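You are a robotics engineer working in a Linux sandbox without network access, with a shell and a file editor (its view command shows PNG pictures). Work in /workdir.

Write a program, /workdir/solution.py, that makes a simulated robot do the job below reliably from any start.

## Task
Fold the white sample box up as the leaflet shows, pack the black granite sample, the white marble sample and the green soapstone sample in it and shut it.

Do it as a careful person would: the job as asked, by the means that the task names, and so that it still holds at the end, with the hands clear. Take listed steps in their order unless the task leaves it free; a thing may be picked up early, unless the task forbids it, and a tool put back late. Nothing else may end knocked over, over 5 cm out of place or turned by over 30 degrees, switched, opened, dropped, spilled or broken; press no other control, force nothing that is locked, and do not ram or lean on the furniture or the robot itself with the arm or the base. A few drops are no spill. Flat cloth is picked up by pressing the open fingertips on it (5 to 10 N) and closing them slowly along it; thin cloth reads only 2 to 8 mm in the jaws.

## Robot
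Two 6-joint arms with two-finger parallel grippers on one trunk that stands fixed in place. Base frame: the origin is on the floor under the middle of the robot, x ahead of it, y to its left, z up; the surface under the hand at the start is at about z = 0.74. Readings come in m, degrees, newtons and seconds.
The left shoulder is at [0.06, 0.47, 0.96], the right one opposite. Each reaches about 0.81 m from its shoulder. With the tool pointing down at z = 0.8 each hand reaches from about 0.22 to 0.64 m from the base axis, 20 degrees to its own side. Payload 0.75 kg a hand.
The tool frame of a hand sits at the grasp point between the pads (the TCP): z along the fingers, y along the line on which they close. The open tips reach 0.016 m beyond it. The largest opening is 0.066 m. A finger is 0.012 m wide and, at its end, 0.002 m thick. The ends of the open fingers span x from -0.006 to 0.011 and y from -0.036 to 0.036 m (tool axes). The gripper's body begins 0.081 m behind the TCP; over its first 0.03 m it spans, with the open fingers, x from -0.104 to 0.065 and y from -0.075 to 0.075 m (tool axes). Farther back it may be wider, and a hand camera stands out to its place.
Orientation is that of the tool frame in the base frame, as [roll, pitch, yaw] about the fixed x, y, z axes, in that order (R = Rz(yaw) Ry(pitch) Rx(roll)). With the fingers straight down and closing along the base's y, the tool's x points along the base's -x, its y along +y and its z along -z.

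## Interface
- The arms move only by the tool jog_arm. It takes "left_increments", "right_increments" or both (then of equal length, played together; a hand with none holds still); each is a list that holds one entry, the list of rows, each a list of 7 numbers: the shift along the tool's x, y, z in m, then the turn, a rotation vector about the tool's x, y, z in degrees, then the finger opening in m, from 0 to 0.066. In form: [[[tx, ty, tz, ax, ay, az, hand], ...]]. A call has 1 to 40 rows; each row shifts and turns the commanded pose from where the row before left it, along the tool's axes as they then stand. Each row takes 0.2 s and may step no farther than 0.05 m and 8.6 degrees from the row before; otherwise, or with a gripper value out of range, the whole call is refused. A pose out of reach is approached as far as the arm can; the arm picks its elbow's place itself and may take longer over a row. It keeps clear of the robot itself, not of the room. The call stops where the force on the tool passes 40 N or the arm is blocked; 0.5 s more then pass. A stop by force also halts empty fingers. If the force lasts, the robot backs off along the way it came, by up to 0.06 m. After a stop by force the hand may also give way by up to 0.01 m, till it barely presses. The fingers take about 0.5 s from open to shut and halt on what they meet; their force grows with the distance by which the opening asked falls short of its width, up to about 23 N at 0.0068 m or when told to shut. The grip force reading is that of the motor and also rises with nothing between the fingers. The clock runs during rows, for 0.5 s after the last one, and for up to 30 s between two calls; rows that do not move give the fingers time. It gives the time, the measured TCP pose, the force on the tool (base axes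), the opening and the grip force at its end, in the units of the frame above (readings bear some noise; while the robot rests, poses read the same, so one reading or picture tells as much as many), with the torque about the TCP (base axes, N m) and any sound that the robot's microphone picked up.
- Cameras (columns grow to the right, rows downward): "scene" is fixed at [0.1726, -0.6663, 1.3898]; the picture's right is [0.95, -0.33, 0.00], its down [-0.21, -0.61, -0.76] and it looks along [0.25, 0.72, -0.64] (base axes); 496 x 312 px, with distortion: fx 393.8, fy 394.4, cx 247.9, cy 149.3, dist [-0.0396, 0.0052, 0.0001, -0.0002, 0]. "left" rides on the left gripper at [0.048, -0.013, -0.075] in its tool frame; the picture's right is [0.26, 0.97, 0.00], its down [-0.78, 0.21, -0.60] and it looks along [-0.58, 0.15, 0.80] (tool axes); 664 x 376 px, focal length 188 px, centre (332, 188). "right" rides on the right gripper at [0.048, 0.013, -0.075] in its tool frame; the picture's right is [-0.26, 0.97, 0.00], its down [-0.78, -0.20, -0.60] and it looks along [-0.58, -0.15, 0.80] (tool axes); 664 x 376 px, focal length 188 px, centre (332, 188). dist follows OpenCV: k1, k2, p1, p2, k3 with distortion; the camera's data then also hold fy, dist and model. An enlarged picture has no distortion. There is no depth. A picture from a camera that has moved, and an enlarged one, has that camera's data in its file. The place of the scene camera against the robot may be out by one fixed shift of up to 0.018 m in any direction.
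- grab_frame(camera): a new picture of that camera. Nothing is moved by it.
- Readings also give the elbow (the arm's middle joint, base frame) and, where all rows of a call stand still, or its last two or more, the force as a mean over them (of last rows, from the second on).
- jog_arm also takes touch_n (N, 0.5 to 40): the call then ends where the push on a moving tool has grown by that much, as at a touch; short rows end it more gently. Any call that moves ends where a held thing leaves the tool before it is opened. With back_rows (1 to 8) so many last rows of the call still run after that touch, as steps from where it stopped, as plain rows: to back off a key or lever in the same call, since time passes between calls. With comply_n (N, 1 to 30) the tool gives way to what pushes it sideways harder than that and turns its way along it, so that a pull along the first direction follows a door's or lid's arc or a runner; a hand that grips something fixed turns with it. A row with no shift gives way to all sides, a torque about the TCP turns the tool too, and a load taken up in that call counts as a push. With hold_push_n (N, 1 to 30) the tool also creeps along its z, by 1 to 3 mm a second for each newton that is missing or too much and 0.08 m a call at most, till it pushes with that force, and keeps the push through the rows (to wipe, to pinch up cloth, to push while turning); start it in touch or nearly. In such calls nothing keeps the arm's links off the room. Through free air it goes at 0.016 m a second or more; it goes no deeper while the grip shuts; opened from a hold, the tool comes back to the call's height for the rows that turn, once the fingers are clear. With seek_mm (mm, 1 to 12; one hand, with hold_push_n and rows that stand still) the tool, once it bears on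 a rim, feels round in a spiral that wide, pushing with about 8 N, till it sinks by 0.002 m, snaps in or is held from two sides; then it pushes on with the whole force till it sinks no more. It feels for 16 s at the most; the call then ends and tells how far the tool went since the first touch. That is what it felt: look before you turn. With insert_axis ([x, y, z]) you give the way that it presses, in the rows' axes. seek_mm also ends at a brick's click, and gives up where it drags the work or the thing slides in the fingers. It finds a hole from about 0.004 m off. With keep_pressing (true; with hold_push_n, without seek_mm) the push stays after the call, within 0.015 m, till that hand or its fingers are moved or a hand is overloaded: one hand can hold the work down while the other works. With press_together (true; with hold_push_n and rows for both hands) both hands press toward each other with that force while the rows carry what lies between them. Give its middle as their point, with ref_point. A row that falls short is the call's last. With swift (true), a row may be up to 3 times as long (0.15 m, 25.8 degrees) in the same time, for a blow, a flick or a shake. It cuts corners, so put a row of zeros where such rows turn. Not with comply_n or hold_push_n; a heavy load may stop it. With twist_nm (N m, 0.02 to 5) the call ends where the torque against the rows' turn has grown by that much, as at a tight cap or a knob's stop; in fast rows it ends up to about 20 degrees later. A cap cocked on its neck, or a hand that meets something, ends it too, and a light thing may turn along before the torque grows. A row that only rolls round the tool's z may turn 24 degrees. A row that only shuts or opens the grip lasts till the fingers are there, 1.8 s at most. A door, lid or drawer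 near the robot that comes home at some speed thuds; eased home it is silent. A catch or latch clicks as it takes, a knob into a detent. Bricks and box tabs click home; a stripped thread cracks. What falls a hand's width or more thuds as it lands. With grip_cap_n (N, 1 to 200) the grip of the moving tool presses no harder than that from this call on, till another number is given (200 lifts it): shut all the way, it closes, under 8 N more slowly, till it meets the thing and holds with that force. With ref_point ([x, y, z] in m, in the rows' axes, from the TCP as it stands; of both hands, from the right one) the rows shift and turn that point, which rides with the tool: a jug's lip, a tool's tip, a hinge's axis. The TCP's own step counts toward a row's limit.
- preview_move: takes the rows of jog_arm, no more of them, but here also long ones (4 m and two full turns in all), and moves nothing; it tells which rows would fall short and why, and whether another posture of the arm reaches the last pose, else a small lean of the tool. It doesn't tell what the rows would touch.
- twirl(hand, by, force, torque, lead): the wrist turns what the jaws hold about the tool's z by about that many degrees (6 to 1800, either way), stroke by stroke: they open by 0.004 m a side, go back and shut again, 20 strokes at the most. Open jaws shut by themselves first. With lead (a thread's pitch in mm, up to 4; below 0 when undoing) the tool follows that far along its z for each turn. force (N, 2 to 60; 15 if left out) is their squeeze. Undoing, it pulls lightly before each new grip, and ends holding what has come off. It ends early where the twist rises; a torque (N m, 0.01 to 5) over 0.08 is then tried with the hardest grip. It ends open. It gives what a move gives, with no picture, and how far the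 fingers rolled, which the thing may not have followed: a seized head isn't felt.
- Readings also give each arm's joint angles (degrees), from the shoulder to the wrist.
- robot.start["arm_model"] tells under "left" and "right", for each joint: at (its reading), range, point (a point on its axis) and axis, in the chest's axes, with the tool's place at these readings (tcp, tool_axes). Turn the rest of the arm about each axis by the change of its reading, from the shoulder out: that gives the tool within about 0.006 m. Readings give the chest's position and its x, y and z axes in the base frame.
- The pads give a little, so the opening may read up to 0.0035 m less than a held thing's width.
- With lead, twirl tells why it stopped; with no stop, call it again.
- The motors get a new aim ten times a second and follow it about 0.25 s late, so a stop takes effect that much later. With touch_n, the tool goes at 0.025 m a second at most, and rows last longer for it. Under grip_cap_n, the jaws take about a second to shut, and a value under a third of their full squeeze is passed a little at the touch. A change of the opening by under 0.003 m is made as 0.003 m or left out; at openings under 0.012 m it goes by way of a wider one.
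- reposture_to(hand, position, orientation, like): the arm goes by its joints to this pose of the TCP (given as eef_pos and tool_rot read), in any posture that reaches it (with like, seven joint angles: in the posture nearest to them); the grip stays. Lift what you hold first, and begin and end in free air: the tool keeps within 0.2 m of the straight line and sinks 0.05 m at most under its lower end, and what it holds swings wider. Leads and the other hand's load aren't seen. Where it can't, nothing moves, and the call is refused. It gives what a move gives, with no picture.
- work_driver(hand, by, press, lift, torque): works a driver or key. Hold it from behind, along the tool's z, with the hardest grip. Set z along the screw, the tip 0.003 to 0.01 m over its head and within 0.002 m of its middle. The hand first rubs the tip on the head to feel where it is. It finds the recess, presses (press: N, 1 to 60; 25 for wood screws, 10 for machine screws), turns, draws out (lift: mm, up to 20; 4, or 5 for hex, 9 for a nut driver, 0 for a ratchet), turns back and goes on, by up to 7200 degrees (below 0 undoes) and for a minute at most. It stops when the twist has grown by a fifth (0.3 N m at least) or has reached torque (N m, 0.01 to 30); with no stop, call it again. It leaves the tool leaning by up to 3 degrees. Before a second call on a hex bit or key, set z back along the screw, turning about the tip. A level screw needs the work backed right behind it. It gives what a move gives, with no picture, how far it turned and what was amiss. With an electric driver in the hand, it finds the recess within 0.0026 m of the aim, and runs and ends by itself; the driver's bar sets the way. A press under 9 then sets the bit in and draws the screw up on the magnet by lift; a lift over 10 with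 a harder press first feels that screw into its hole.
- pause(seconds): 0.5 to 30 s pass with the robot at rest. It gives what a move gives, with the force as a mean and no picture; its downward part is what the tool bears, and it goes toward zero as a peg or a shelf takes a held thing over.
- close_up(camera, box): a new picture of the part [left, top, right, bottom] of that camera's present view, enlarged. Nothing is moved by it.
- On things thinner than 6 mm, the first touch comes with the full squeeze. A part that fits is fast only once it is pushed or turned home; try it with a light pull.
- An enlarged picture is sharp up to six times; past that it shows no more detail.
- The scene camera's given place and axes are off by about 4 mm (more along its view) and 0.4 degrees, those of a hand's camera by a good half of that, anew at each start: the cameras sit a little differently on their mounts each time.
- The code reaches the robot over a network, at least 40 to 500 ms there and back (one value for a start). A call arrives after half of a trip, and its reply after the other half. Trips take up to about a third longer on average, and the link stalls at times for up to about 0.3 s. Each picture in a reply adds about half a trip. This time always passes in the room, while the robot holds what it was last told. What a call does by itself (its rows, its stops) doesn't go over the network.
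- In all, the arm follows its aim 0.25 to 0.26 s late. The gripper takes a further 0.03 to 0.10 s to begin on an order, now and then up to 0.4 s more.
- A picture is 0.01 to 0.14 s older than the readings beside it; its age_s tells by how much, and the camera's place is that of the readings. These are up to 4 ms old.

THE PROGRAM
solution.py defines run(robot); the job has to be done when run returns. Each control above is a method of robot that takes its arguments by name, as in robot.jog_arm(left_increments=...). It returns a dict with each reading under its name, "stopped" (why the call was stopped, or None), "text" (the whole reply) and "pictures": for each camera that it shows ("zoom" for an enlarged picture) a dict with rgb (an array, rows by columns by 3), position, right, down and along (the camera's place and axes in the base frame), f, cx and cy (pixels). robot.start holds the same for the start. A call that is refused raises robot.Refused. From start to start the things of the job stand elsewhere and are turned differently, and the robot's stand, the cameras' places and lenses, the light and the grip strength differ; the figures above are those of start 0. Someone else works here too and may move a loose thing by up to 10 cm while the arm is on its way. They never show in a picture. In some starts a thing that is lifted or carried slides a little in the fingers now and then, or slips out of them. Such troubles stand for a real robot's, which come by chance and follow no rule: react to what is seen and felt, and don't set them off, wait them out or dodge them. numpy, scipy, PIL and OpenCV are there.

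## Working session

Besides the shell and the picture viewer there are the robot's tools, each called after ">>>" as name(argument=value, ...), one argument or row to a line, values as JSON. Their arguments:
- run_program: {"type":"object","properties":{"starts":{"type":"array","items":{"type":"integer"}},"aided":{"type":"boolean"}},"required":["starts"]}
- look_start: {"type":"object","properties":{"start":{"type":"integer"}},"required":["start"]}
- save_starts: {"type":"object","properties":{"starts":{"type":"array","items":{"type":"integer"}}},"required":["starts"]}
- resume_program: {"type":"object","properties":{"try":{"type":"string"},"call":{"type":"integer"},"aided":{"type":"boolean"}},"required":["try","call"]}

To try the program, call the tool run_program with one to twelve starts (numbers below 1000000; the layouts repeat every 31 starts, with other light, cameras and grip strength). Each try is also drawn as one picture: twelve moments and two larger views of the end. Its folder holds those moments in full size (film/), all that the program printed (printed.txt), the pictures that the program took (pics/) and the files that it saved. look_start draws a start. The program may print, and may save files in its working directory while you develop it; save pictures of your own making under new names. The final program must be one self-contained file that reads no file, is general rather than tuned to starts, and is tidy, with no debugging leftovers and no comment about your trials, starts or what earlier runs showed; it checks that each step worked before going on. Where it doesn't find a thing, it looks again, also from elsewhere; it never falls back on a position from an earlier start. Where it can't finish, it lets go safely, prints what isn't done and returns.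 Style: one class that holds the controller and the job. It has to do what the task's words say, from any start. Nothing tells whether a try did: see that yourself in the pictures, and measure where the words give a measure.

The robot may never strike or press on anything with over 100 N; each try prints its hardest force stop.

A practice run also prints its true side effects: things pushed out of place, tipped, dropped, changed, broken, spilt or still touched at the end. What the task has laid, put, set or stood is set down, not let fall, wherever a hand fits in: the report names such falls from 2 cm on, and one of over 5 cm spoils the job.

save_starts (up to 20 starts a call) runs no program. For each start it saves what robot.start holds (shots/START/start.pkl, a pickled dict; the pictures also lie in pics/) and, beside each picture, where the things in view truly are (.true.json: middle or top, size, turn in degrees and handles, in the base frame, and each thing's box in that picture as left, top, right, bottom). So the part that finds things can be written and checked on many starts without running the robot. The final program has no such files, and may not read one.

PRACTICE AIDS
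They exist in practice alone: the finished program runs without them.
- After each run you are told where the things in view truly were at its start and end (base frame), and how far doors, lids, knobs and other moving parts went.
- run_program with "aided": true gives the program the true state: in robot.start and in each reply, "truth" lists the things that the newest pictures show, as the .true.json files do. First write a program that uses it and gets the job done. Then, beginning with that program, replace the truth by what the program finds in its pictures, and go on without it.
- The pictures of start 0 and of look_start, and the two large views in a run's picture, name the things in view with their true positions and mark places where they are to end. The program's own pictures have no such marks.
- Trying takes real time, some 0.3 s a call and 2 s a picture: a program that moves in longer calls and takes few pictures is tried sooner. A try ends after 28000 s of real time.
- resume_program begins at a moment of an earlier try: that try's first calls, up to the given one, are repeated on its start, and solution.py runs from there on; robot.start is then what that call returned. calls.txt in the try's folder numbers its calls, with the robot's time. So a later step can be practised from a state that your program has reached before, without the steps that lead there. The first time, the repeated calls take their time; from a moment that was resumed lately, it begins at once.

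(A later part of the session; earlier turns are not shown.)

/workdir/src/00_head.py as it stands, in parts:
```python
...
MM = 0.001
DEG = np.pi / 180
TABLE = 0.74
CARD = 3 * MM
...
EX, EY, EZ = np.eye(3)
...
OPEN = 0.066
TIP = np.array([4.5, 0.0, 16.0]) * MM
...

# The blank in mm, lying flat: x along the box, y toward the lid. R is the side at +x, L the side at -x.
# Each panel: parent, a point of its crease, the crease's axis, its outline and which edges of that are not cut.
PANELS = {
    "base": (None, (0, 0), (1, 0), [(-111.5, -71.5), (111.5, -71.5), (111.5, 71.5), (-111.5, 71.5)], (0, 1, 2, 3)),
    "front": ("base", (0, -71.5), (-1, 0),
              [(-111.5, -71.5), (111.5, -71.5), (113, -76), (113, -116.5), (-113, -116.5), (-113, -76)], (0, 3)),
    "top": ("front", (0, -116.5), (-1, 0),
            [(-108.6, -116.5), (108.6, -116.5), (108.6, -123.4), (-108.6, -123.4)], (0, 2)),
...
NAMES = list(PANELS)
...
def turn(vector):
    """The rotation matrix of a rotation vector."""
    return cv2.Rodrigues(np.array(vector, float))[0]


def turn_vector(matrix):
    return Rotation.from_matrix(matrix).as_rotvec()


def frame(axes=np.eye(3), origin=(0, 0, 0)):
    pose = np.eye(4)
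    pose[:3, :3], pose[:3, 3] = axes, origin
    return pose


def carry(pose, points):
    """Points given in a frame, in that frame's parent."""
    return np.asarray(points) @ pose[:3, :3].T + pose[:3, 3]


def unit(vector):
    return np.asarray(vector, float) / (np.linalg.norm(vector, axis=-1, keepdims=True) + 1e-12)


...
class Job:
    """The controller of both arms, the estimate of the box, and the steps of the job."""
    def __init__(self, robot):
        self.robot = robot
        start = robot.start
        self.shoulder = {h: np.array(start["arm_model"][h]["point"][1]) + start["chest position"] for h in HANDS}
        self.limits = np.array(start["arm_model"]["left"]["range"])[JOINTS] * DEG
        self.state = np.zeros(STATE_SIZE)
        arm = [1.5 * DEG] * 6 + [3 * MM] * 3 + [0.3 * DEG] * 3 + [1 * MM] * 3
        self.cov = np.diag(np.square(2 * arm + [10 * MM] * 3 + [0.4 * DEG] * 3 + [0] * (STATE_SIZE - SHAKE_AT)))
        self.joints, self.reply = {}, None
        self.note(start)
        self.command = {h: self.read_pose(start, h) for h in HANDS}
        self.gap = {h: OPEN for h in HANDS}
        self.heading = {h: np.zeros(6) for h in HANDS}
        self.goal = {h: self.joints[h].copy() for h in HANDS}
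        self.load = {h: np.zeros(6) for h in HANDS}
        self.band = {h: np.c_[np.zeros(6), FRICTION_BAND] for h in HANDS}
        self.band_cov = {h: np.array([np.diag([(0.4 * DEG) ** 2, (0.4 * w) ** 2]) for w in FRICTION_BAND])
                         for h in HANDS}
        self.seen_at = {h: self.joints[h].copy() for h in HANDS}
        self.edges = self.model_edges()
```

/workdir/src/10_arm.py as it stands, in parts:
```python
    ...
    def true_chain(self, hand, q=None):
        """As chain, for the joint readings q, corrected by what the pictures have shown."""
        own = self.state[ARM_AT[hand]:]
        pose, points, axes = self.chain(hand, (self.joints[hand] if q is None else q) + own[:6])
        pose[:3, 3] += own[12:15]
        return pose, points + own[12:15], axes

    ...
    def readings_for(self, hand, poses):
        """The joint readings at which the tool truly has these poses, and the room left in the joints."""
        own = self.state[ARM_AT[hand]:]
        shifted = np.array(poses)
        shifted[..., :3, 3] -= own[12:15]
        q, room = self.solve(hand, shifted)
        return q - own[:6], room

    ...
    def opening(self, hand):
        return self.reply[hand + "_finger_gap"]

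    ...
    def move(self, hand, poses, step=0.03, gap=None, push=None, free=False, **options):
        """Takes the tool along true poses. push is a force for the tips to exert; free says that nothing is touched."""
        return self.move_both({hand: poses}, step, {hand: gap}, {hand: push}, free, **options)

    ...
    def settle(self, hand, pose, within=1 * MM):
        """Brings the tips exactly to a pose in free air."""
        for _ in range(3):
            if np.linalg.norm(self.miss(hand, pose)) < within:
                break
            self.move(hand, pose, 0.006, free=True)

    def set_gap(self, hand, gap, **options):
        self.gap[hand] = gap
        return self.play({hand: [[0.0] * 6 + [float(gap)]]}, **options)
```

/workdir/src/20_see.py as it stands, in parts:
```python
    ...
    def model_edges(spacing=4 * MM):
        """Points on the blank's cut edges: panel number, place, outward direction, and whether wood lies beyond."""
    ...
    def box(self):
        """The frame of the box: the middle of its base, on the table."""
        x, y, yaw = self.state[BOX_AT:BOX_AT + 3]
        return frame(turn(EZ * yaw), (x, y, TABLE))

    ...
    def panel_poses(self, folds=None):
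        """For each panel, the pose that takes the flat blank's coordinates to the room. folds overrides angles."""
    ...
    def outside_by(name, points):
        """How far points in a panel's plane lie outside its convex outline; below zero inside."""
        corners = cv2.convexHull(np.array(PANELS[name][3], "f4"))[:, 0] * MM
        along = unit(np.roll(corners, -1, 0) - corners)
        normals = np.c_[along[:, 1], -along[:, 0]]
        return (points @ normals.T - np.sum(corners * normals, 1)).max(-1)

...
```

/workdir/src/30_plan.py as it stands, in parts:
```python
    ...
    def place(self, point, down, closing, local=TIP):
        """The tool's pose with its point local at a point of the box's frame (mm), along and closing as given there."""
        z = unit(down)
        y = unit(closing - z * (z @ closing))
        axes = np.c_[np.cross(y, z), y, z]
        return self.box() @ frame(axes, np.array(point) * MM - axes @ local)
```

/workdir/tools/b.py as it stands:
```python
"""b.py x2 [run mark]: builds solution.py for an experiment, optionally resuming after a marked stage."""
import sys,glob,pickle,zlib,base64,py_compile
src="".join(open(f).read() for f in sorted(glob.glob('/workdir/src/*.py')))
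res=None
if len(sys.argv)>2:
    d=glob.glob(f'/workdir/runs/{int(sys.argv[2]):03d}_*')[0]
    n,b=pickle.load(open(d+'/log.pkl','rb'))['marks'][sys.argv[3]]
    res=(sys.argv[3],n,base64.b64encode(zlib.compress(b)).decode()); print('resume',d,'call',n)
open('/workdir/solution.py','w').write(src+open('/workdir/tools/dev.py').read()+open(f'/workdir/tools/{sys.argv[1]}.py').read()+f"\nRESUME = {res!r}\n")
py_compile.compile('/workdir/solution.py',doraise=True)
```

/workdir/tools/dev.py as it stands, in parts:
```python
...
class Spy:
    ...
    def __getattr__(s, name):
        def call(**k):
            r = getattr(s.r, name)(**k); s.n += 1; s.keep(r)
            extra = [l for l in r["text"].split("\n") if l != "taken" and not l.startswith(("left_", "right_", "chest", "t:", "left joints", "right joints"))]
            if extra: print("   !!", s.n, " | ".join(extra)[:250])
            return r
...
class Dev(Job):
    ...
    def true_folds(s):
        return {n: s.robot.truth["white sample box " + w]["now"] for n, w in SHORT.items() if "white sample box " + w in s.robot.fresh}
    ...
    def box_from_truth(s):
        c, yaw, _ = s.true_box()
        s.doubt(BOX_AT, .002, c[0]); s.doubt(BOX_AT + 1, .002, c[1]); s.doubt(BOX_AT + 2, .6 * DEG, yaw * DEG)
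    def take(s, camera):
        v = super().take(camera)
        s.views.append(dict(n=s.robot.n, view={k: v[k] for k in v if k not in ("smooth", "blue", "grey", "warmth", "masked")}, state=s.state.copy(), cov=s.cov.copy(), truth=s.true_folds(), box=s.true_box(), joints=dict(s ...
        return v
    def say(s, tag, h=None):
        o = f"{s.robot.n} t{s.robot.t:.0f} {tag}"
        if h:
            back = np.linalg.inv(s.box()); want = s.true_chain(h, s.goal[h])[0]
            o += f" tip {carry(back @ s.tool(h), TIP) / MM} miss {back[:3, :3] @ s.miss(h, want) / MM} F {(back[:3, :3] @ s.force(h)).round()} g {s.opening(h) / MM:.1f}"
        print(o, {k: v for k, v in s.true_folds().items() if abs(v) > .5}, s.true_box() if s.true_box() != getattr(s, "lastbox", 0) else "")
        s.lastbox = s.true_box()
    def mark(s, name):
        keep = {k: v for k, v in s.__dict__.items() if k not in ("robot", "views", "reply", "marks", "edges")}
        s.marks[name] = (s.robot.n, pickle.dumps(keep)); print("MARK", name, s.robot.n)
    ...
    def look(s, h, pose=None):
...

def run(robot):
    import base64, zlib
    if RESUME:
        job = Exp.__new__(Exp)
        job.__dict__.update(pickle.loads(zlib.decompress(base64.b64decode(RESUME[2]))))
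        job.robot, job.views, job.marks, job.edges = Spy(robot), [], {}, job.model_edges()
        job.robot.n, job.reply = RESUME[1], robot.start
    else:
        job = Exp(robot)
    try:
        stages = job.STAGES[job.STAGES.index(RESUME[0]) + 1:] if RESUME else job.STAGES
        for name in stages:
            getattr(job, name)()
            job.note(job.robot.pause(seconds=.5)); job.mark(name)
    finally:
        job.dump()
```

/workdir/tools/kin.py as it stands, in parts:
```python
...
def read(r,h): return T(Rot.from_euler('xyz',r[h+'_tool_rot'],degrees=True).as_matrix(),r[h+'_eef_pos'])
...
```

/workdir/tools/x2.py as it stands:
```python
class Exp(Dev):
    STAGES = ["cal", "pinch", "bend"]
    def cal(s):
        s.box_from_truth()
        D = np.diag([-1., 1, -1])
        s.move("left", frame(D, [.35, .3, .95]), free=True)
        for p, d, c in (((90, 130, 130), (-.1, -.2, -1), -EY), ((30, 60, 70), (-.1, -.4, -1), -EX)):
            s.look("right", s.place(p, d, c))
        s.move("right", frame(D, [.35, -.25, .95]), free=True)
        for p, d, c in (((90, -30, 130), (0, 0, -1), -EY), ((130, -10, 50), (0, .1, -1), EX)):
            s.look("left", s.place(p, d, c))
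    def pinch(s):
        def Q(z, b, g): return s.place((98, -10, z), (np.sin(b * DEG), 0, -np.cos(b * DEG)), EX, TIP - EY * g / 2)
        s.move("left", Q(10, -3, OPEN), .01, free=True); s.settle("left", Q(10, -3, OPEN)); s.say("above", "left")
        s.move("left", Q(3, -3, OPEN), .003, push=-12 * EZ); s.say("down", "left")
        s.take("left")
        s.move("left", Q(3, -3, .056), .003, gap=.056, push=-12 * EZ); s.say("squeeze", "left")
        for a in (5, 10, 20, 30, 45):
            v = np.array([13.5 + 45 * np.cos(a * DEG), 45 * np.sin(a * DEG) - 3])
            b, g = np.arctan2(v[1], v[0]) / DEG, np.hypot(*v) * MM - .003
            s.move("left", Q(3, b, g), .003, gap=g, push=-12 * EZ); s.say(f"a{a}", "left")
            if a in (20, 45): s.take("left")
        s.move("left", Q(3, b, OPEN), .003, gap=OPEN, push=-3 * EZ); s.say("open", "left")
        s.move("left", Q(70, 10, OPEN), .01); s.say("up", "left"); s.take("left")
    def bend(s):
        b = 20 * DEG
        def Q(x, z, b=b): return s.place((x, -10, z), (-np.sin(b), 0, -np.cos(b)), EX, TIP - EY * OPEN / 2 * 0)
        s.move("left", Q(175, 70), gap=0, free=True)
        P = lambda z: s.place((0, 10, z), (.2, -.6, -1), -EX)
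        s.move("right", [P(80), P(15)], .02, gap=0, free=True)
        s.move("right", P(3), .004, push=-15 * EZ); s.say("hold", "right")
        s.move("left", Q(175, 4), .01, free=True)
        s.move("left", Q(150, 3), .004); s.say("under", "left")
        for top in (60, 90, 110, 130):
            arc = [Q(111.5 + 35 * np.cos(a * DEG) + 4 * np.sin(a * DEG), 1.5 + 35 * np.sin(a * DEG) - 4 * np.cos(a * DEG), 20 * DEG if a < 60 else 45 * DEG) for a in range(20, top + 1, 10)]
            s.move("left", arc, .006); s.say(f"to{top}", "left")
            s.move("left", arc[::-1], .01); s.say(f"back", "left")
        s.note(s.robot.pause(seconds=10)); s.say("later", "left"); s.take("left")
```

View /workdir/view/a.png

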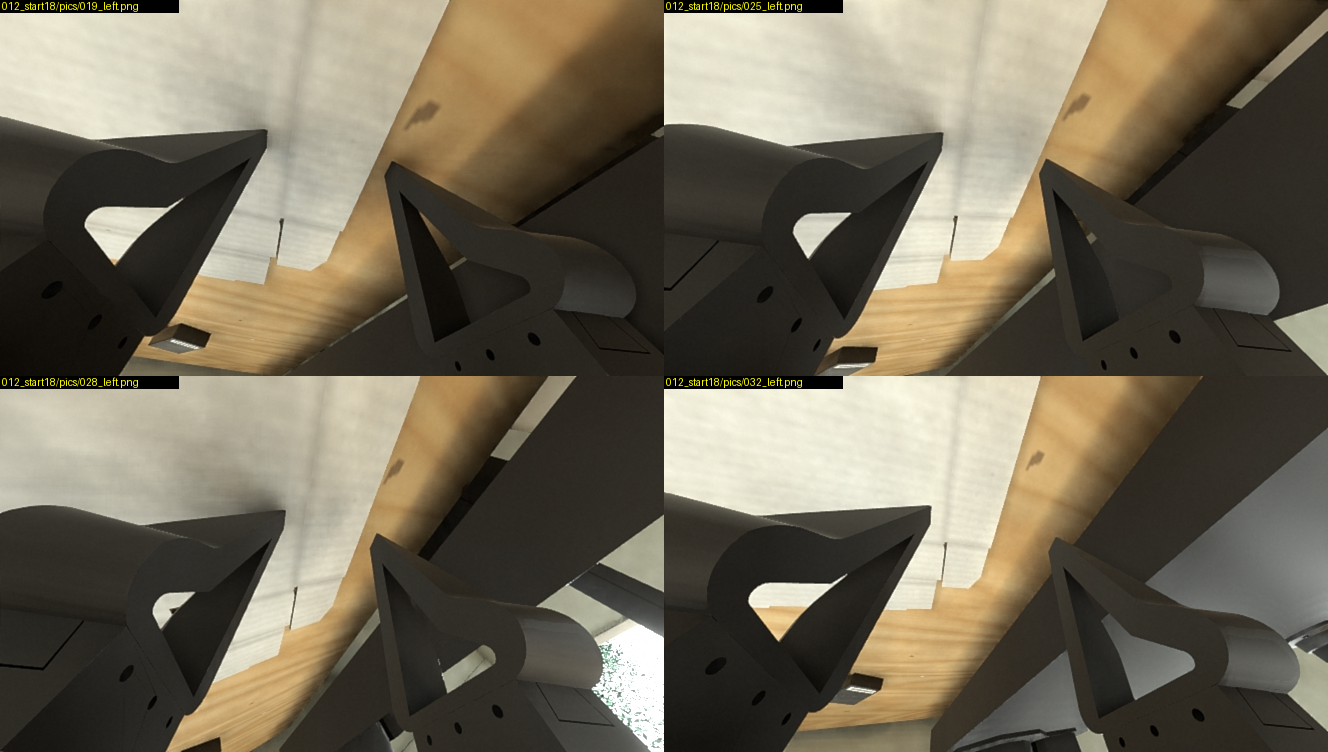

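```bash
cd /workdir; python3 - <<'E'
s=open('tools/x2.py').read()
a=s.index('        s.take("left")\n        s.move("left", Q(3, -3, .056)'); b=s.index('    def bend')
s=s[:a]+'''        s.move("left", Q(3, -3, .057), .003, gap=.057, push=-16 * EZ); s.say("near", "left")
        s.set_gap("left", 0, grip_cap_n=10); s.say("squeeze %s" % s.reply["left_grip_force"], "left")
        for a in (5, 10, 20, 30, 45):
            v = np.array([11 + 45 * np.cos(a * DEG), 45 * np.sin(a * DEG) - 3])
            b, g = np.arctan2(v[1], v[0]) / DEG, s.opening("left")
            s.move("left", Q(3, b, g), .003, push=-16 * EZ); s.say(f"a{a} {s.reply['left_grip_force']}", "left")
            if a in (20, 45): s.take("left")
        s.move("left", Q(3, b, OPEN), .003, gap=OPEN, push=-3 * EZ); s.say("open", "left")
        s.move("left", Q(70, 10, OPEN), .01); s.say("up", "left"); s.take("left")
'''+s[b:]
s=s.replace('"pinch", "bend"]','"pinch"]').replace("(98, -10, z)","(96, -10, z)")
open('tools/x2.py','w').write(s)
s=open('tools/dev.py').read()
s=s.replace('if extra: print','if extra and extra != [""]: print')
open('tools/dev.py','w').write(s)
E
python3 tools/b.py x2 12 cal
```

```text
resume /workdir/runs/012_start18 call 11
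```

>>> resume_program(
  try="012_start18",
  call=11,
  aided=true,
)

```text
start 18: the program ran to its end; ended at 54 s after 16 calls; force stops 0; side effects: none; picture: runs/013_start18/film.png
truly, at the start (base frame, m): white sample box middle [0.396, 0.019, 0.741], turned -171.0 degrees; black granite sample middle [0.347, 0.387, 0.749], turned -31.0 degrees; white sample box inside top [0.397, 0.017, 0.743], turned -171.0 degrees; white marble sample middle [0.459, 0.362, 0.749], turned -65.0 degrees; green soapstone sample middle [0.307, -0.311, 0.749], turned 130.0 degrees; white sample box inner wall middle [0.374, 0.163, 0.741], turned to 0.0 degrees (shut 90.0, open 0.0); white sample box wall top middle [0.378, 0.138, 0.741], turned to -0.0 degrees (shut 90.0, open 0.0); white sample box right back ear middle [0.279, -0.094, 0.741], turned to 0.0 degrees (shut 90.0, open 0.0); white sample box right side middle [0.264, -0.002, 0.741], turned to 0.0 degrees (shut 90.0, open 0.0); white sample box front wall middle [0.382, 0.112, 0.741], turned to -0.0 degrees (shut 90.0, open 0.0); white sample box right lid wing middle [0.303, -0.184, 0.741], turned to 0.0 degrees (shut 90.0, open 0.0); white sample box left front ear middle [0.514, 0.135, 0.741], turned to -0.0 degrees (shut 90.0, open 0.0); white sample box back wall middle [0.411, -0.074, 0.741], turned to -0.0 degrees (shut 90.0, open 0.0); white sample box right front ear middle [0.249, 0.094, 0.741], turned to -0.0 degrees (shut 90.0, open 0.0); white sample box lid middle [0.425, -0.162, 0.741], turned to -0.0 degrees (shut 90.0, open 0.0); white sample box left side middle [0.529, 0.04, 0.741], turned to 0.0 degrees (shut 90.0, open 0.0)
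truly, at the end (base frame, m): white sample box middle [0.403, 0.018, 0.742], turned -171.0 degrees; black granite sample middle [0.347, 0.387, 0.749], turned -31.0 degrees; white sample box inside top [0.404, 0.016, 0.743], turned -171.0 degrees; white marble sample middle [0.459, 0.362, 0.749], turned -65.0 degrees; green soapstone sample middle [0.307, -0.311, 0.749], turned 130.0 degrees; white sample box right side middle [0.271, -0.003, 0.742], turned to 0.1 degrees (shut 90.0, open 0.0); white sample box right front ear middle [0.256, 0.093, 0.742], turned to 0.0 degrees (shut 90.0, open 0.0); white sample box right back ear middle [0.285, -0.095, 0.742], turned to 0.1 degrees (shut 90.0, open 0.0); white sample box front wall middle [0.389, 0.111, 0.742], turned to 0.1 degrees (shut 90.0, open 0.0); white sample box wall top middle [0.385, 0.136, 0.742], turned to -0.0 degrees (shut 90.0, open 0.0); white sample box back wall middle [0.418, -0.076, 0.741], turned to -0.0 degrees (shut 90.0, open 0.0); white sample box inner wall middle [0.381, 0.161, 0.742], turned to -0.0 degrees (shut 90.0, open 0.0); white sample box right lid wing middle [0.309, -0.185, 0.742], turned to 0.0 degrees (shut 90.0, open 0.0); white sample box lid flap middle [0.444, -0.247, 0.742], turned to 0.0 degrees (shut 90.0, open 0.0); white sample box lid middle [0.431, -0.164, 0.741], turned to 0.0 degrees (shut 90.0, open 0.0); white sample box left side middle [0.536, 0.038, 0.742], turned to 0.0 degrees (shut 90.0, open 0.0)
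truly, parts that move: white sample box inner wall turns from 90 (shut) to 0 (open) degrees: 0 at the start, 0 to 0 on the way, -0 at the end; white sample box wall top turns from 90 (shut) to 0 (open) degrees: -0 at the start, -0 to -0 on the way, -0 at the end; white sample box right back ear turns from 90 (shut) to 0 (open) degrees: 0 at the start, 0 to 0.1 on the way, 0.1 at the end; white sample box right side turns from 90 (shut) to 0 (open) degrees: 0 at the start, 0 to 9.9 on the way, 0.1 at the end; white sample box front wall turns from 90 (shut) to 0 (open) degrees: -0 at the start, -0 to 0.1 on the way, 0.1 at the end; white sample box right lid wing turns from 90 (shut) to 0 (open) degrees: 0 at the start, 0 to 0 on the way, 0 at the end; white sample box left front ear turns from 90 (shut) to 0 (open) degrees: -0 at the start, -0 to -0 on the way, -0 at the end; white sample box back wall turns from 90 (shut) to 0 (open) degrees: -0 at the start, -0 to -0 on the way, -0 at the end
13 t27 above tip [129.5 -10.    8.8] miss [ 0.5 -0.   0.5] F [  2. -10.   2.] g 66.0 {} ([0.396, 0.019, 0.741], -171.0, 0)
14 t29 down tip [131.2 -11.6   1.7] miss [ 2.2 -1.6  0.4] F [ 1.  2. 19.] g 65.7 {} 
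15 t30 near tip [128.3 -11.6   1.9] miss [ 3.9 -1.6  0.4] F [ 3. -9. 19.] g 57.3 {} ([0.395, 0.019, 0.741], -171.0, 0)
16 t36 squeeze 9.1 tip [128.1 -11.3   1.9] miss [ 3.7 -1.3  0.4] F [ 5. -8. 19.] g 57.0 {} ([0.396, 0.019, 0.741], -171.0, 0)
17 t37 a5 8.3 tip [127.9 -11.5   3.5] miss [ 3.4 -1.5  0. ] F [  5. -10.  20.] g 57.0 {'sideR': 4.8} 
18 t38 a10 8.4 tip [128.  -11.4   5.5] miss [ 3.6 -1.4  0. ] F [  7. -11.  21.] g 56.7 {'sideR': 9.9} 
19 t40 a20 0.1 tip [120.  -11.3   7.6] miss [-3.6 -1.3 -1.8] F [ 4. -7. 17.] g 41.1 {} ([0.395, 0.019, 0.741], -171.0, 0)
21 t42 a30 8.7 tip [106.3 -13.2   3.1] miss [-8.8 -3.2 -7.3] F [ 4. -7. 13.] g 0.0 {} ([0.389, 0.02, 0.741], -171.0, 0)
22 t45 a45 9.2 tip [102.8 -10.2   3.1] miss [ 6.8 -0.2  0.1] F [ 13. -15.  27.] g 0.0 {} ([0.392, 0.018, 0.741], -171.0, 0)
24 t49 open tip [115.7  -7.2  21.8] miss [-7.7  2.8  0.4] F [-8. 11.  3.] g 65.1 {} ([0.406, 0.016, 0.741], -171.0, 0)
25 t52 up tip [130.4 -10.3  68.6] miss [ 1.9 -0.3 -7.1] F [-5. 12. -3.] g 65.7 {} ([0.403, 0.018, 0.742], -171.0, 0)
MARK pinch 27
```

```bash
cd /workdir; python3 - <<'E'
s=open('tools/x2.py').read()
a=s.index('    def pinch'); b=s.index('    def bend')
s=s[:a]+'''    def trial(s, xin, short, press, b0, alphas, step=.003, lean=0):
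        print("trial", xin, short, press, b0, lean)
        s.box_from_truth()
        w = 156.6 - xin
        def Q(z, b, g): return s.place((xin, -10, z), (np.sin(b * DEG), lean, -np.cos(b * DEG)), np.array([np.cos(b * DEG), 0, np.sin(b * DEG)]), TIP - EY * g / 2)
        g = (w + 4) * MM
        s.move("left", Q(10, b0, g), .01, gap=g, free=True); s.settle("left", Q(7, b0, g))
        s.move("left", Q(3, b0, g), .003, push=-press * EZ)
        s.set_gap("left", (w - short) * MM); s.say("squeeze %s" % s.reply["left_grip_force"], "left")
        for a in alphas:
            v = np.array([111.5 - xin + 45 * np.cos(a * DEG), 45 * np.sin(a * DEG) - 3])
            b, g = np.arctan2(v[1], v[0]) / DEG, w * MM
            s.move("left", Q(3, b, g), step, push=-press * EZ); s.say(f"a{a} {s.reply['left_grip_force']}", "left")
            if s.true_folds()["sideR"] < 3: break
        ok = s.true_folds()["sideR"] > 30
        s.move("left", Q(3, b, g), .003, gap=g + .006, push=-3 * EZ); s.say("open", "left")
        s.move("left", Q(60 if ok else 15, 0, g), .01)
        return ok
    def pinch(s):
        for t in ((104, 4, 20, -3.5, (10, 20, 30, 50)), (104, 7, 25, -6, (10, 20, 30, 50)), (104, 4, 20, -6, (50,), .006), (104, 2, 15, -6, (10, 20, 30, 50))):
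            if s.trial(*t): break
        s.say("up", "left"); s.take("left")
'''+s[b:]
open('tools/x2.py','w').write(s)
E
python3 tools/b.py x2 12 cal
```

```text
resume /workdir/runs/012_start18 call 11
```

>>> resume_program(
  try="012_start18",
  call=11,
  aided=true,
)

```text
start 18: the program ran to its end; ended at 78 s after 36 calls; force stops 0; side effects: none; picture: runs/014_start18/film.png
truly, at the start (base frame, m): white sample box middle [0.396, 0.019, 0.741], turned -171.0 degrees; black granite sample middle [0.347, 0.387, 0.749], turned -31.0 degrees; white sample box inside top [0.397, 0.017, 0.743], turned -171.0 degrees; white marble sample middle [0.459, 0.362, 0.749], turned -65.0 degrees; green soapstone sample middle [0.307, -0.311, 0.749], turned 130.0 degrees; white sample box inner wall middle [0.374, 0.163, 0.741], turned to 0.0 degrees (shut 90.0, open 0.0); white sample box wall top middle [0.378, 0.138, 0.741], turned to -0.0 degrees (shut 90.0, open 0.0); white sample box right back ear middle [0.279, -0.094, 0.741], turned to 0.0 degrees (shut 90.0, open 0.0); white sample box right side middle [0.264, -0.002, 0.741], turned to 0.0 degrees (shut 90.0, open 0.0); white sample box front wall middle [0.382, 0.112, 0.741], turned to -0.0 degrees (shut 90.0, open 0.0); white sample box right lid wing middle [0.303, -0.184, 0.741], turned to 0.0 degrees (shut 90.0, open 0.0); white sample box left front ear middle [0.514, 0.135, 0.741], turned to -0.0 degrees (shut 90.0, open 0.0); white sample box back wall middle [0.411, -0.074, 0.741], turned to -0.0 degrees (shut 90.0, open 0.0); white sample box right front ear middle [0.249, 0.094, 0.741], turned to -0.0 degrees (shut 90.0, open 0.0); white sample box lid middle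 [0.425, -0.162, 0.741], turned to -0.0 degrees (shut 90.0, open 0.0); white sample box left side middle [0.529, 0.04, 0.741], turned to 0.0 degrees (shut 90.0, open 0.0)
truly, at the end (base frame, m): white sample box middle [0.395, 0.021, 0.742], turned -171.0 degrees; black granite sample middle [0.347, 0.387, 0.749], turned -31.0 degrees; white sample box inside top [0.395, 0.019, 0.743], turned -171.0 degrees; white marble sample middle [0.459, 0.362, 0.749], turned -65.0 degrees; green soapstone sample middle [0.307, -0.311, 0.749], turned 130.0 degrees; white sample box right side middle [0.262, 0.001, 0.742], turned to 0.0 degrees (shut 90.0, open 0.0); white sample box right front ear middle [0.247, 0.096, 0.742], turned to 0.0 degrees (shut 90.0, open 0.0); white sample box right back ear middle [0.276, -0.092, 0.742], turned to 0.0 degrees (shut 90.0, open 0.0); white sample box front wall middle [0.38, 0.114, 0.742], turned to 0.0 degrees (shut 90.0, open 0.0); white sample box wall top middle [0.376, 0.14, 0.742], turned to -0.0 degrees (shut 90.0, open 0.0); white sample box back wall middle [0.409, -0.072, 0.741], turned to -0.0 degrees (shut 90.0, open 0.0); white sample box inner wall middle [0.373, 0.165, 0.742], turned to -0.0 degrees (shut 90.0, open 0.0); white sample box right lid wing middle [0.3, -0.182, 0.742], turned to 0.0 degrees (shut 90.0, open 0.0); white sample box lid flap middle [0.435, -0.244, 0.741], turned to 0.0 degrees (shut 90.0, open 0.0); white sample box lid middle [0.422, -0.16, 0.741], turned to 0.0 degrees (shut 90.0, open 0.0); white sample box left side middle [0.527, 0.041, 0.742], turned to 0.0 degrees (shut 90.0, open 0.0)
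truly, parts that move: white sample box inner wall turns from 90 (shut) to 0 (open) degrees: 0 at the start, 0 to 0 on the way, -0 at the end; white sample box wall top turns from 90 (shut) to 0 (open) degrees: -0 at the start, -0 to -0 on the way, -0 at the end; white sample box right back ear turns from 90 (shut) to 0 (open) degrees: 0 at the start, 0 to 0 on the way, 0 at the end; white sample box right side turns from 90 (shut) to 0 (open) degrees: 0 at the start, 0 to 0 on the way, 0 at the end; white sample box front wall turns from 90 (shut) to 0 (open) degrees: -0 at the start, -0 to -0 on the way, 0 at the end; white sample box right lid wing turns from 90 (shut) to 0 (open) degrees: 0 at the start, 0 to 0 on the way, 0 at the end; white sample box left front ear turns from 90 (shut) to 0 (open) degrees: -0 at the start, -0 to -0 on the way, -0 at the end; white sample box back wall turns from 90 (shut) to 0 (open) degrees: -0 at the start, -0 to -0 on the way, -0 at the end
uld meet the robot's body; short by 0.045 m and 6.0 degrees)
24 t41 squeeze 0.0 tip [135.7 -11.4   3.3] miss [-0.4 -1.2  0.3] F [ 0. -5. -0.] g 45.9 {} ([0.394, 0.02, 0.742], -171.0, 0)
   !! 25 left hand out of reach, approached as far as the arm can: row 1 (row 1: the arm would meet the robot's body; short by 0.034 m and 6.0 degrees)
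25 t42 a10 0.0 tip [135.8 -11.2   3.5] miss [0. 0. 0.] F [ 1. -4. -1.] g 45.9 {} 
26 t44 open tip [135.8  -3.7   7.5] miss [5.6 6.3 2. ] F [  3. -11.   3.] g 58.8 {} 
trial 104 4 20 -6 0
   !! 29 left hand out of reach, approached as far as the arm can: row 1 (row 1: the arm would meet the robot's body; short by 0.009 m and 1.0 degrees)
   !! 30 left hand out of reach, approached as far as the arm can: row 1 (row 1: the arm would meet the robot's body; short by 0.01 m and 1.0 degrees)
   !! 31 left hand out of reach, approached as far as the arm can: row 1 (row 1: the arm would meet the robot's body; short by 0.01 m and 1.0 degrees)
   !! 32 left hand out of reach, approached as far as the arm can: row 1 (row 1: the arm would meet the robot's body; short by 0.038 m and 5.0 degrees)
33 t53 squeeze 0.1 tip [137.4   0.   11.5] miss [-0.2  0.2  0.1] F [-3.  7.  3.] g 48.9 {} 
   !! 34 left hand out of reach, approached as far as the arm can: row 1 (row 1: the arm would meet the robot's body; short by 0.031 m and 5.0 degrees)
34 t54 a50 0.0 tip [137.4   0.1  11.5] miss [0. 0. 0.] F [-2.  6.  2.] g 48.9 {} 
35 t59 open tip [130.3  -8.1  22.6] miss [6.4 1.9 2.4] F [ 6. -8.  9.] g 58.2 {} ([0.394, 0.02, 0.741], -171.0, 0)
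trial 104 2 15 -6 0
   !! 38 left hand out of reach, approached as far as the arm can: row 1 (row 1: the arm would meet the robot's body; short by 0.009 m and 0.0 degrees)
   !! 41 left hand out of reach, approached as far as the arm can: row 1 (row 1: the arm would meet the robot's body; short by 0.023 m and 3.0 degrees)
42 t71 squeeze 0.0 tip [134.3  -7.4   8.6] miss [0. 0. 0.] F [-1. -3.  1.] g 51.0 {} ([0.394, 0.021, 0.742], -171.0, 0)
   !! 43 left hand out of reach, approached as far as the arm can: row 1 (row 1: the arm would meet the robot's body; short by 0.022 m and 4.0 degrees)
43 t72 a10 0.0 tip [134.3  -7.3   8.6] miss [0. 0. 0.] F [ 1. -2.  1.] g 51.0 {} 
44 t74 open tip [132.4  -9.7   5.8] miss [2.3 0.3 0.3] F [  4. -11.   4.] g 58.8 {} ([0.394, 0.021, 0.741], -171.0, 0)
45 t76 up tip [131.3 -10.5  12. ] miss [ 1.  -0.5 -3. ] F [-3.  9. -4.] g 58.8 {} ([0.395, 0.021, 0.742], -171.0, 0)
MARK pinch 47
```

```bash
cd /workdir; python3 - <<'E'
import json
for n in range(31):
    T={}
    for c in ['scene','left','right']:
        for t in json.load(open(f'shots/{n}/pics/000_{c}.true.json'))['things']: T[t['name']]=t
    b=T.get('white sample box'); l=T.get('leaflet')
    if l: print(n,b['centre'][:2], b['yaw']%360, {k:v for k,v in l.items() if k not in('name','box')})
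E
sed -i 's/(10, 20, 30, 50)), (104, 7/(10, 20, 30, 50)), (104, 7/; s/((90, 130, 130), (-.1, -.2, -1), -EY), ((30, 60, 70), (-.1, -.4, -1), -EX)/((90, 130, 130), (-.2, -.2, -1), -EY), ((30, 60, 70), (-.3, -.4, -1), -EX)/' tools/x2.py; python3 tools/b.py x2; python3 tools/fake.py 26 2>&1 | tail -3
```

```text
3 [0.405, 0.0] 351.0 {'centre': [0.698, 0.13, 0.873], 'size': [0.42, 0.193, 0.265], 'yaw': -97.0, 'tilt': 0, 'foot_top_z': [0.74, 1.005]}
4 [0.307, 0.164] 171.0 {'centre': [0.637, 0.223, 0.873], 'size': [0.42, 0.193, 0.265], 'yaw': -82.0, 'tilt': 0, 'foot_top_z': [0.74, 1.005]}
  File "/workdir/solution.py", line 207, in waypoints
    raise RuntimeError(f"the {hand} hand cannot reach along its way")
RuntimeError: the right hand cannot reach along its way
```

>>> run_program(
  starts=[26],
  aided=true,
)

```text
start 26: the program crashed; ended at 4 s after 3 calls; force stops 0; side effects: none; picture: runs/015_start26/film.png
truly, at the start (base frame, m): white sample box middle [0.445, 0.015, 0.741], turned 162.0 degrees; black granite sample middle [0.326, 0.271, 0.749], turned -24.0 degrees; white sample box inside top [0.444, 0.013, 0.743], turned 162.0 degrees; white marble sample middle [0.517, 0.353, 0.749], turned 175.0 degrees; green soapstone sample middle [0.361, -0.307, 0.749], turned -71.0 degrees; white sample box right front ear middle [0.348, 0.149, 0.741], turned to -0.0 degrees (shut 90.0, open 0.0); white sample box right back ear middle [0.288, -0.032, 0.741], turned to 0.0 degrees (shut 90.0, open 0.0); white sample box back wall middle [0.415, -0.075, 0.741], turned to -0.0 degrees (shut 90.0, open 0.0); white sample box right lid wing middle [0.268, -0.122, 0.741], turned to 0.0 degrees (shut 90.0, open 0.0); white sample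 box lid middle [0.387, -0.159, 0.741], turned to -0.0 degrees (shut 90.0, open 0.0); white sample box inner wall middle [0.491, 0.153, 0.741], turned to 0.0 degrees (shut 90.0, open 0.0); white sample box wall top middle [0.483, 0.129, 0.741], turned to -0.0 degrees (shut 90.0, open 0.0); white sample box front wall middle [0.475, 0.104, 0.741], turned to -0.0 degrees (shut 90.0, open 0.0); white sample box right side middle [0.317, 0.057, 0.741], turned to 0.0 degrees (shut 90.0, open 0.0); white sample box lid flap middle [0.36, -0.239, 0.741], turned to 0.0 degrees (shut 90.0, open 0.0); white sample box left lid wing middle [0.503, -0.201, 0.741], turned to 0.0 degrees (shut 90.0, open 0.0)
truly, at the end (base frame, m): white sample box middle [0.445, 0.015, 0.741], turned 162.0 degrees; black granite sample middle [0.326, 0.271, 0.749], turned -24.0 degrees; white sample box inside top [0.444, 0.013, 0.743], turned 162.0 degrees; white marble sample middle [0.517, 0.353, 0.749], turned 175.0 degrees; green soapstone sample middle [0.361, -0.307, 0.749], turned -71.0 degrees; white sample box right back ear middle [0.288, -0.032, 0.741], turned to 0.0 degrees (shut 90.0, open 0.0); white sample box right lid wing middle [0.268, -0.122, 0.741], turned to 0.0 degrees (shut 90.0, open 0.0); white sample box back wall middle [0.415, -0.075, 0.741], turned to -0.0 degrees (shut 90.0, open 0.0); white sample box lid middle [0.387, -0.159, 0.741], turned to -0.0 degrees (shut 90.0, open 0.0); white sample box right side middle [0.317, 0.057, 0.741], turned to 0.0 degrees (shut 90.0, open 0.0); white sample box lid flap middle [0.36, -0.239, 0.741], turned to 0.0 degrees (shut 90.0, open 0.0); white sample box right front ear middle [0.348, 0.149, 0.741], turned to -0.0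 degrees (shut 90.0, open 0.0); white sample box left lid wing middle [0.503, -0.201, 0.741], turned to 0.0 degrees (shut 90.0, open 0.0); white sample box left back ear middle [0.542, -0.116, 0.741], turned to 0.0 degrees (shut 90.0, open 0.0); white sample box front wall middle [0.475, 0.104, 0.741], turned to -0.0 degrees (shut 90.0, open 0.0); white sample box inner wall middle [0.491, 0.153, 0.741], turned to 0.0 degrees (shut 90.0, open 0.0)
truly, parts that move: white sample box right front ear turns from 90 (shut) to 0 (open) degrees: -0 at the start, -0 to -0 on the way, -0 at the end; white sample box right back ear turns from 90 (shut) to 0 (open) degrees: 0 at the start, 0 to 0 on the way, 0 at the end; white sample box back wall turns from 90 (shut) to 0 (open) degrees: -0 at the start, -0 to -0 on the way, -0 at the end; white sample box right lid wing turns from 90 (shut) to 0 (open) degrees: 0 at the start, 0 to 0 on the way, 0 at the end; white sample box lid turns from 90 (shut) to 0 (open) degrees: -0 at the start, -0 to -0 on the way, -0 at the end; white sample box inner wall turns from 90 (shut) to 0 (open) degrees: 0 at the start, 0 to 0 on the way, 0 at the end; white sample box wall top turns from 90 (shut) to 0 (open) degrees: -0 at the start, -0 to -0 on the way, -0 at the end; white sample box front wall turns from 90 (shut) to 0 (open) degrees: -0 at the start, -0 to -0 on the way, -0 at the end
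3 look right 261 259 [445.2  15.  161.9]
Traceback (most recent call last):
  File "solution.py", line 650, in run
    getattr(job, name)()
    ~~~~~~~~~~~~~~~~~~^^
  File "solution.py", line 663, in cal
    s.look("right", s.place(p, d, c))
    ~~~~~~^^^^^^^^^^^^^^^^^^^^^^^^^^^
  File "solution.py", line 630, in look
    if pose is not None: s.move(h, pose, free=True)
                         ~~~~~~^^^^^^^^^^^^^^^^^^^^
  File "solution.py", line 266, in move
    return self.move_both({hand: poses}, step, {hand: gap}, {hand: push}, free, **options)
           ~~~~~~~~~~~~~~^^^^^^^^^^^^^^^^^^^^^^^^^^^^^^^^^^^^^^^^^^^^^^^^^^^^^^^^^^^^^^^^^
  File "solution.py", line 270, in move_both
    points = {h: self.waypoints(h, list(np.reshape(p, (-1, 4, 4))), step, (pushes or {}).get(h))
                 ~~~~~~~~~~~~~~^^^^^^^^^^^^^^^^^^^^^^^^^^^^^^^^^^^^^^^^^^^^^^^^^^^^^^^^^^^^^^^^^
  File "solution.py", line 207, in waypoints
    raise RuntimeError(f"the {hand} hand cannot reach along its way")
RuntimeError: the right hand cannot reach along its way
```

```bash
cd /workdir; cat > src/30_plan.py <<'E'
    # ---------------------------------------------------------------- room for the hands

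    @staticmethod
    def hand_corners(gap):
        """Points on the outline of a hand, in its tool frame."""
        blocks = [(x, y, z) for low, high in HAND_BLOCKS for x in (low[0], high[0])
                  for y in (low[1], (low[1] + high[1]) / 2, high[1]) for z in (low[2], high[2])]
        fingers = [(4.5 + sx * width, sy * (gap / 2 / MM + y), 16 - back) for back, width, thick in FINGER
                   for sx in (1, -1) for sy in (1, -1) for y in (0, thick)]
        return np.array(blocks + fingers) * MM

    @staticmethod
    def hand_distance(points, gap, spare=0.0):
        """How far points given in the tool frame lie outside the hand; the last stretch of the fingers is spared."""
        x, y, z = (points[..., k] / np.float32(MM) for k in range(3))
        back, aside = 16 - z, np.abs(y) - gap / 2 / MM
        distance = np.maximum.reduce([spare / MM - back, back - 92, -aside, aside - 25, (aside - 2 - 0.42 * back) * 0.92,
                                      np.abs(x - 4.5) - 30, (np.abs(x - 4.5) - 5 - 0.36 * back) * 0.94])
        for low, high in HAND_BLOCKS:
            np.minimum(distance, np.maximum.reduce([low[0] - x, x - high[0], low[1] - y, y - high[1],
                                                    low[2] - z, z - high[2]]), out=distance)
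        return distance * MM

    def arm_points(self, hand, pose=None):
        """Points on a hand and its forearm, as it stands or in a pose."""
        q = self.joints[hand] if pose is None else self.readings_for(hand, pose)[0]
        pose, points, _ = self.true_chain(hand, q)
        corners = self.hand_corners(self.gap[hand])
        ring = np.vstack([np.eye(3), -np.eye(3)]) * 0.03
        forearm = [points[3] + share * (points[2] - points[3]) + ring for share in (0, 0.15, 0.3, 0.5, 0.75)]
        return np.vstack([carry(pose, corners)] + forearm)

    def card_points(self, folds=None, without=()):
        """Points on the panels that stand off the table."""
        poses = self.panel_poses(folds)
        points = np.vstack([carry(poses[name], self.skin[name]) for name in NAMES if name not in without])
        return points[points[:, 2] > TABLE + 5 * MM]

    @staticmethod
    def model_skin():
        """For each panel, points in its middle plane: close together on its outline, sparse inside."""
        skin = {}
        for name, (_, _, _, outline, _) in PANELS.items():
            corners = np.array(outline)
            rim = [np.linspace(a, b, int(np.linalg.norm(b - a) / 8) + 1, endpoint=False)
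                   for a, b in zip(corners, np.roll(corners, -1, 0))]
            low, high = corners.min(0), corners.max(0)
            grid = np.mgrid[low[0] + 11:high[0] - 5:15, low[1] + 11:high[1] - 5:15].reshape(2, -1).T
            flat = np.vstack(rim + [grid[Job.outside_by(name, grid * MM) < 0]])
            skin[name] = np.c_[flat * MM, np.full(len(flat), CARD / 2)]
        return skin

    def room(self, hand, poses, gap, near=(), far=(), spare=0.0):
        """The clearance of a hand in each of many poses, less the margin that each kind of obstacle calls for.

        near are points of things that the hand works among, far are points of things to stay well clear of.
        """
        corners = np.einsum("nij,kj->nki", poses[:, :3, :3], self.hand_corners(gap)) + poses[:, None, :3, 3]
        height = corners[..., 2] - TABLE
        thick = self.hand_corners(gap)[:, 2] < 0
        room = np.minimum(height[:, thick].min(1) - 8 * MM,
                          np.maximum(corners[..., 0] - BODY_FRONT, corners[..., 2] - BODY_TOP).min(1))
        if self.leaflet is not None:
            local = carry(np.linalg.inv(self.leaflet), corners)
            outside = np.maximum.reduce([local[..., 2], np.abs(local[..., 0]) - 0.21, local[..., 1] - 0.3])
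            room = np.minimum(room, outside.min(1) - 12 * MM)
        room = np.minimum(room, 0.2 * (self.readings_for(hand, poses)[1] - 2 * DEG))
        for points, margin, skip in ((near, 2.5 * MM, spare), (far, 15 * MM, 0.0)):
            alive = np.flatnonzero(room > -10 * MM)
            if len(points) and len(alive):
                points = points[np.linalg.norm(points - poses[alive, :3, 3].mean(0), axis=1) < 0.3].astype("f4")
                for part in np.array_split(alive, 1 + len(alive) * len(points) // 200000):
                    local = (points - poses[part, None, :3, 3].astype("f4")) @ poses[part, :3, :3].astype("f4")
                    room[part] = np.minimum(room[part], self.hand_distance(local, gap, skip).min(1, initial=1) - margin)
        return room

    @staticmethod
    def attitudes(most=60, pitch=10, rolls=12):
        """Tool orientations that lean up to so many degrees from straight down."""
        leans = [(a, b, 0) for a in range(-most, most + 1, pitch) for b in range(-most, most + 1, pitch)
                 if np.hypot(a, b) <= most + 1]
        spins = Rotation.from_rotvec(np.outer(np.arange(rolls) * 2 * np.pi / rolls, EZ)).as_matrix()
        axes = Rotation.from_rotvec(np.array(leans) * DEG).as_matrix()[:, None] @ spins @ np.diag([-1.0, 1, -1])
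        return axes.reshape(-1, 3, 3)

    @staticmethod
    def poses_at(point, axes, local=TIP):
        """Tool poses with these axes that have the tool's point local at a point of the room."""
        poses = np.zeros(np.shape(axes)[:-2] + (4, 4))
        poses[..., :3, :3], poses[..., :3, 3], poses[..., 3, 3] = axes, point - axes @ local, 1
        return poses

    def spot(self, x, y, z):
        """A point of the box's frame, given in mm, in the room."""
        return carry(self.box(), np.array([x, y, z]) * MM)

    def place(self, point, down, closing, local=TIP):
        """The tool's pose with its point local at a point of the box's frame (mm), along and closing as given there."""
        z = unit(down)
        y = unit(closing - z * (z @ closing))
        axes = np.c_[np.cross(y, z), y, z]
        return self.box() @ frame(axes, np.array(point) * MM - axes @ local)

E
python3 - <<'E'
s=open('src/00_head.py').read()
s=s.replace('''
# The blank in mm''','''
# The shape of a hand in its tool frame, in mm: blocks by their corners, and a finger by its
# half width and its thickness at several distances from its end. The robot's own body is a slab.
HAND_BLOCKS = (((-20, -75, -106), (30, 75, -76)), ((30, -34, -95), (65, 34, -69)),
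               ((-106, -22, -145), (-20, 22, -97)), ((-32, -36, -220), (36, 36, -100)))
FINGER = ((0, 5, 2), (20, 12, 10), (40, 19, 19), (58, 28, 25), (74, 30, 25))
BODY_FRONT, BODY_TOP = 0.2, 0.87

# The blank in mm''',1)
s=s.replace("        self.edges = self.model_edges()\n","        self.edges, self.skin = self.model_edges(), self.model_skin()\n        self.leaflet = None\n")
open('src/00_head.py','w').write(s)
s=open('tools/dev.py').read()
s=s.replace('"marks", "edges")}','"marks", "edges", "skin")}').replace("        job.robot.n, job.reply","        job.skin = job.model_skin()\n        job.robot.n, job.reply")
s=s.replace('''

def run(robot):''','''    def auto(s, h, tips, gap=0, want=(0, 0, -1), closing=None, weight=.02, local=TIP, near=(), far=(), spare=0.):
        """best constant attitude for tips (box mm)"""
        axes = s.attitudes(70, 10, 12); R = s.box()[:3, :3]
        if closing is not None:
            z = axes[::12, :, 2]; c = R @ np.array(closing, float); y = unit(c - z * (z @ c)[:, None])
            axes = np.concatenate([np.stack([np.cross(k * y, z), k * y, z], -1) for k in (1, -1)])
        room = np.min([s.room(h, s.poses_at(s.spot(*p), axes, local), gap, near, far, spare) for p in tips], 0)
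        q = s.readings_for(h, s.poses_at(s.spot(*tips[0]), axes, local))[0]
        score = np.minimum(room, .012) - weight * np.arccos(np.clip(axes[:, :, 2] @ R @ unit(want), -1, 1)) - .001 * np.abs(q[:, 5] - s.goal[h][5]) - (room < 0)
        k = score.argmax(); print("  auto", h, "room %.0f" % (room[k] / MM), "z", (R.T @ axes[k][:, 2]) * 10, "y", (R.T @ axes[k][:, 1]) * 10)
        return lambda *p: s.poses_at(s.spot(*p), axes[k], local)


def run(robot):''')
open('tools/dev.py','w').write(s)
s=open('tools/x2.py').read()
a=s.index('    def cal'); b=s.index('    def trial')
s=s[:a]+'''    def cal(s):
        s.box_from_truth()
        D = np.diag([-1., 1, -1])
        s.move("left", frame(D, [.35, .3, .95]), free=True)
        for p, c in (((60, 130, 130), EX), ((90, 60, 70), EY)):
            s.look("right", s.auto("right", [p], OPEN, closing=c)(*p))
        s.move("right", frame(D, [.35, -.25, .95]), free=True)
        for p, d, c in (((90, -30, 130), (0, 0, -1), -EY), ((130, -10, 50), (0, .1, -1), EX)):
            s.look("left", s.place(p, d, c))
        if hasattr(s.robot.r, "preview_move"):
            for yaw, y, z in ((90, .1, .76), (90, .1, .8), (90, .1, .83), (90, .25, .76), (90, .4, .76), (0, .1, .76), (0, .1, .8), (180, .1, .76)):
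                rows, last = [], s.command["left"]
                for x in [.36] + list(np.arange(.31, .19, -.01)):
                    p = frame(turn(EZ * yaw * DEG) @ D, [x, y, z]); d = np.linalg.inv(last) @ p; last = p
                    rows.append([*map(float, d[:3, 3]), *map(float, turn_vector(d[:3, :3]) / DEG), .06])
                t = s.robot.r.preview_move(left_increments=[rows])["text"]; s.robot.n += 1
                print(yaw, y, z, t[:130])
'''+s[b:]
s=s.replace('''s.say("squeeze %s" % s.reply["left_grip_force"], "left")
        for a in alphas''','''s.say("sq %s" % s.reply["left_grip_force"], "left")
        for a in alphas''')
open('tools/x2.py','w').write(s)
E
python3 tools/b.py x2; python3 tools/fake.py 26 2>&1 | grep -v "^[0-9]* t" | tail
```

```text
    ~~~~~~^^^^^^^^^^^^^^^^^^^^^^^^^^^^^^^^^^^^^^^^^^^^
  File "/workdir/solution.py", line 274, in move
    return self.move_both({hand: poses}, step, {hand: gap}, {hand: push}, free, **options)
           ~~~~~~~~~~~~~~^^^^^^^^^^^^^^^^^^^^^^^^^^^^^^^^^^^^^^^^^^^^^^^^^^^^^^^^^^^^^^^^^
  File "/workdir/solution.py", line 278, in move_both
    points = {h: self.waypoints(h, list(np.reshape(p, (-1, 4, 4))), step, (pushes or {}).get(h))
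                 ~~~~~~~~~~~~~~^^^^^^^^^^^^^^^^^^^^^^^^^^^^^^^^^^^^^^^^^^^^^^^^^^^^^^^^^^^^^^^^^
  File "/workdir/solution.py", line 215, in waypoints
    raise RuntimeError(f"the {hand} hand cannot reach along its way")
RuntimeError: the left hand cannot reach along its way
```

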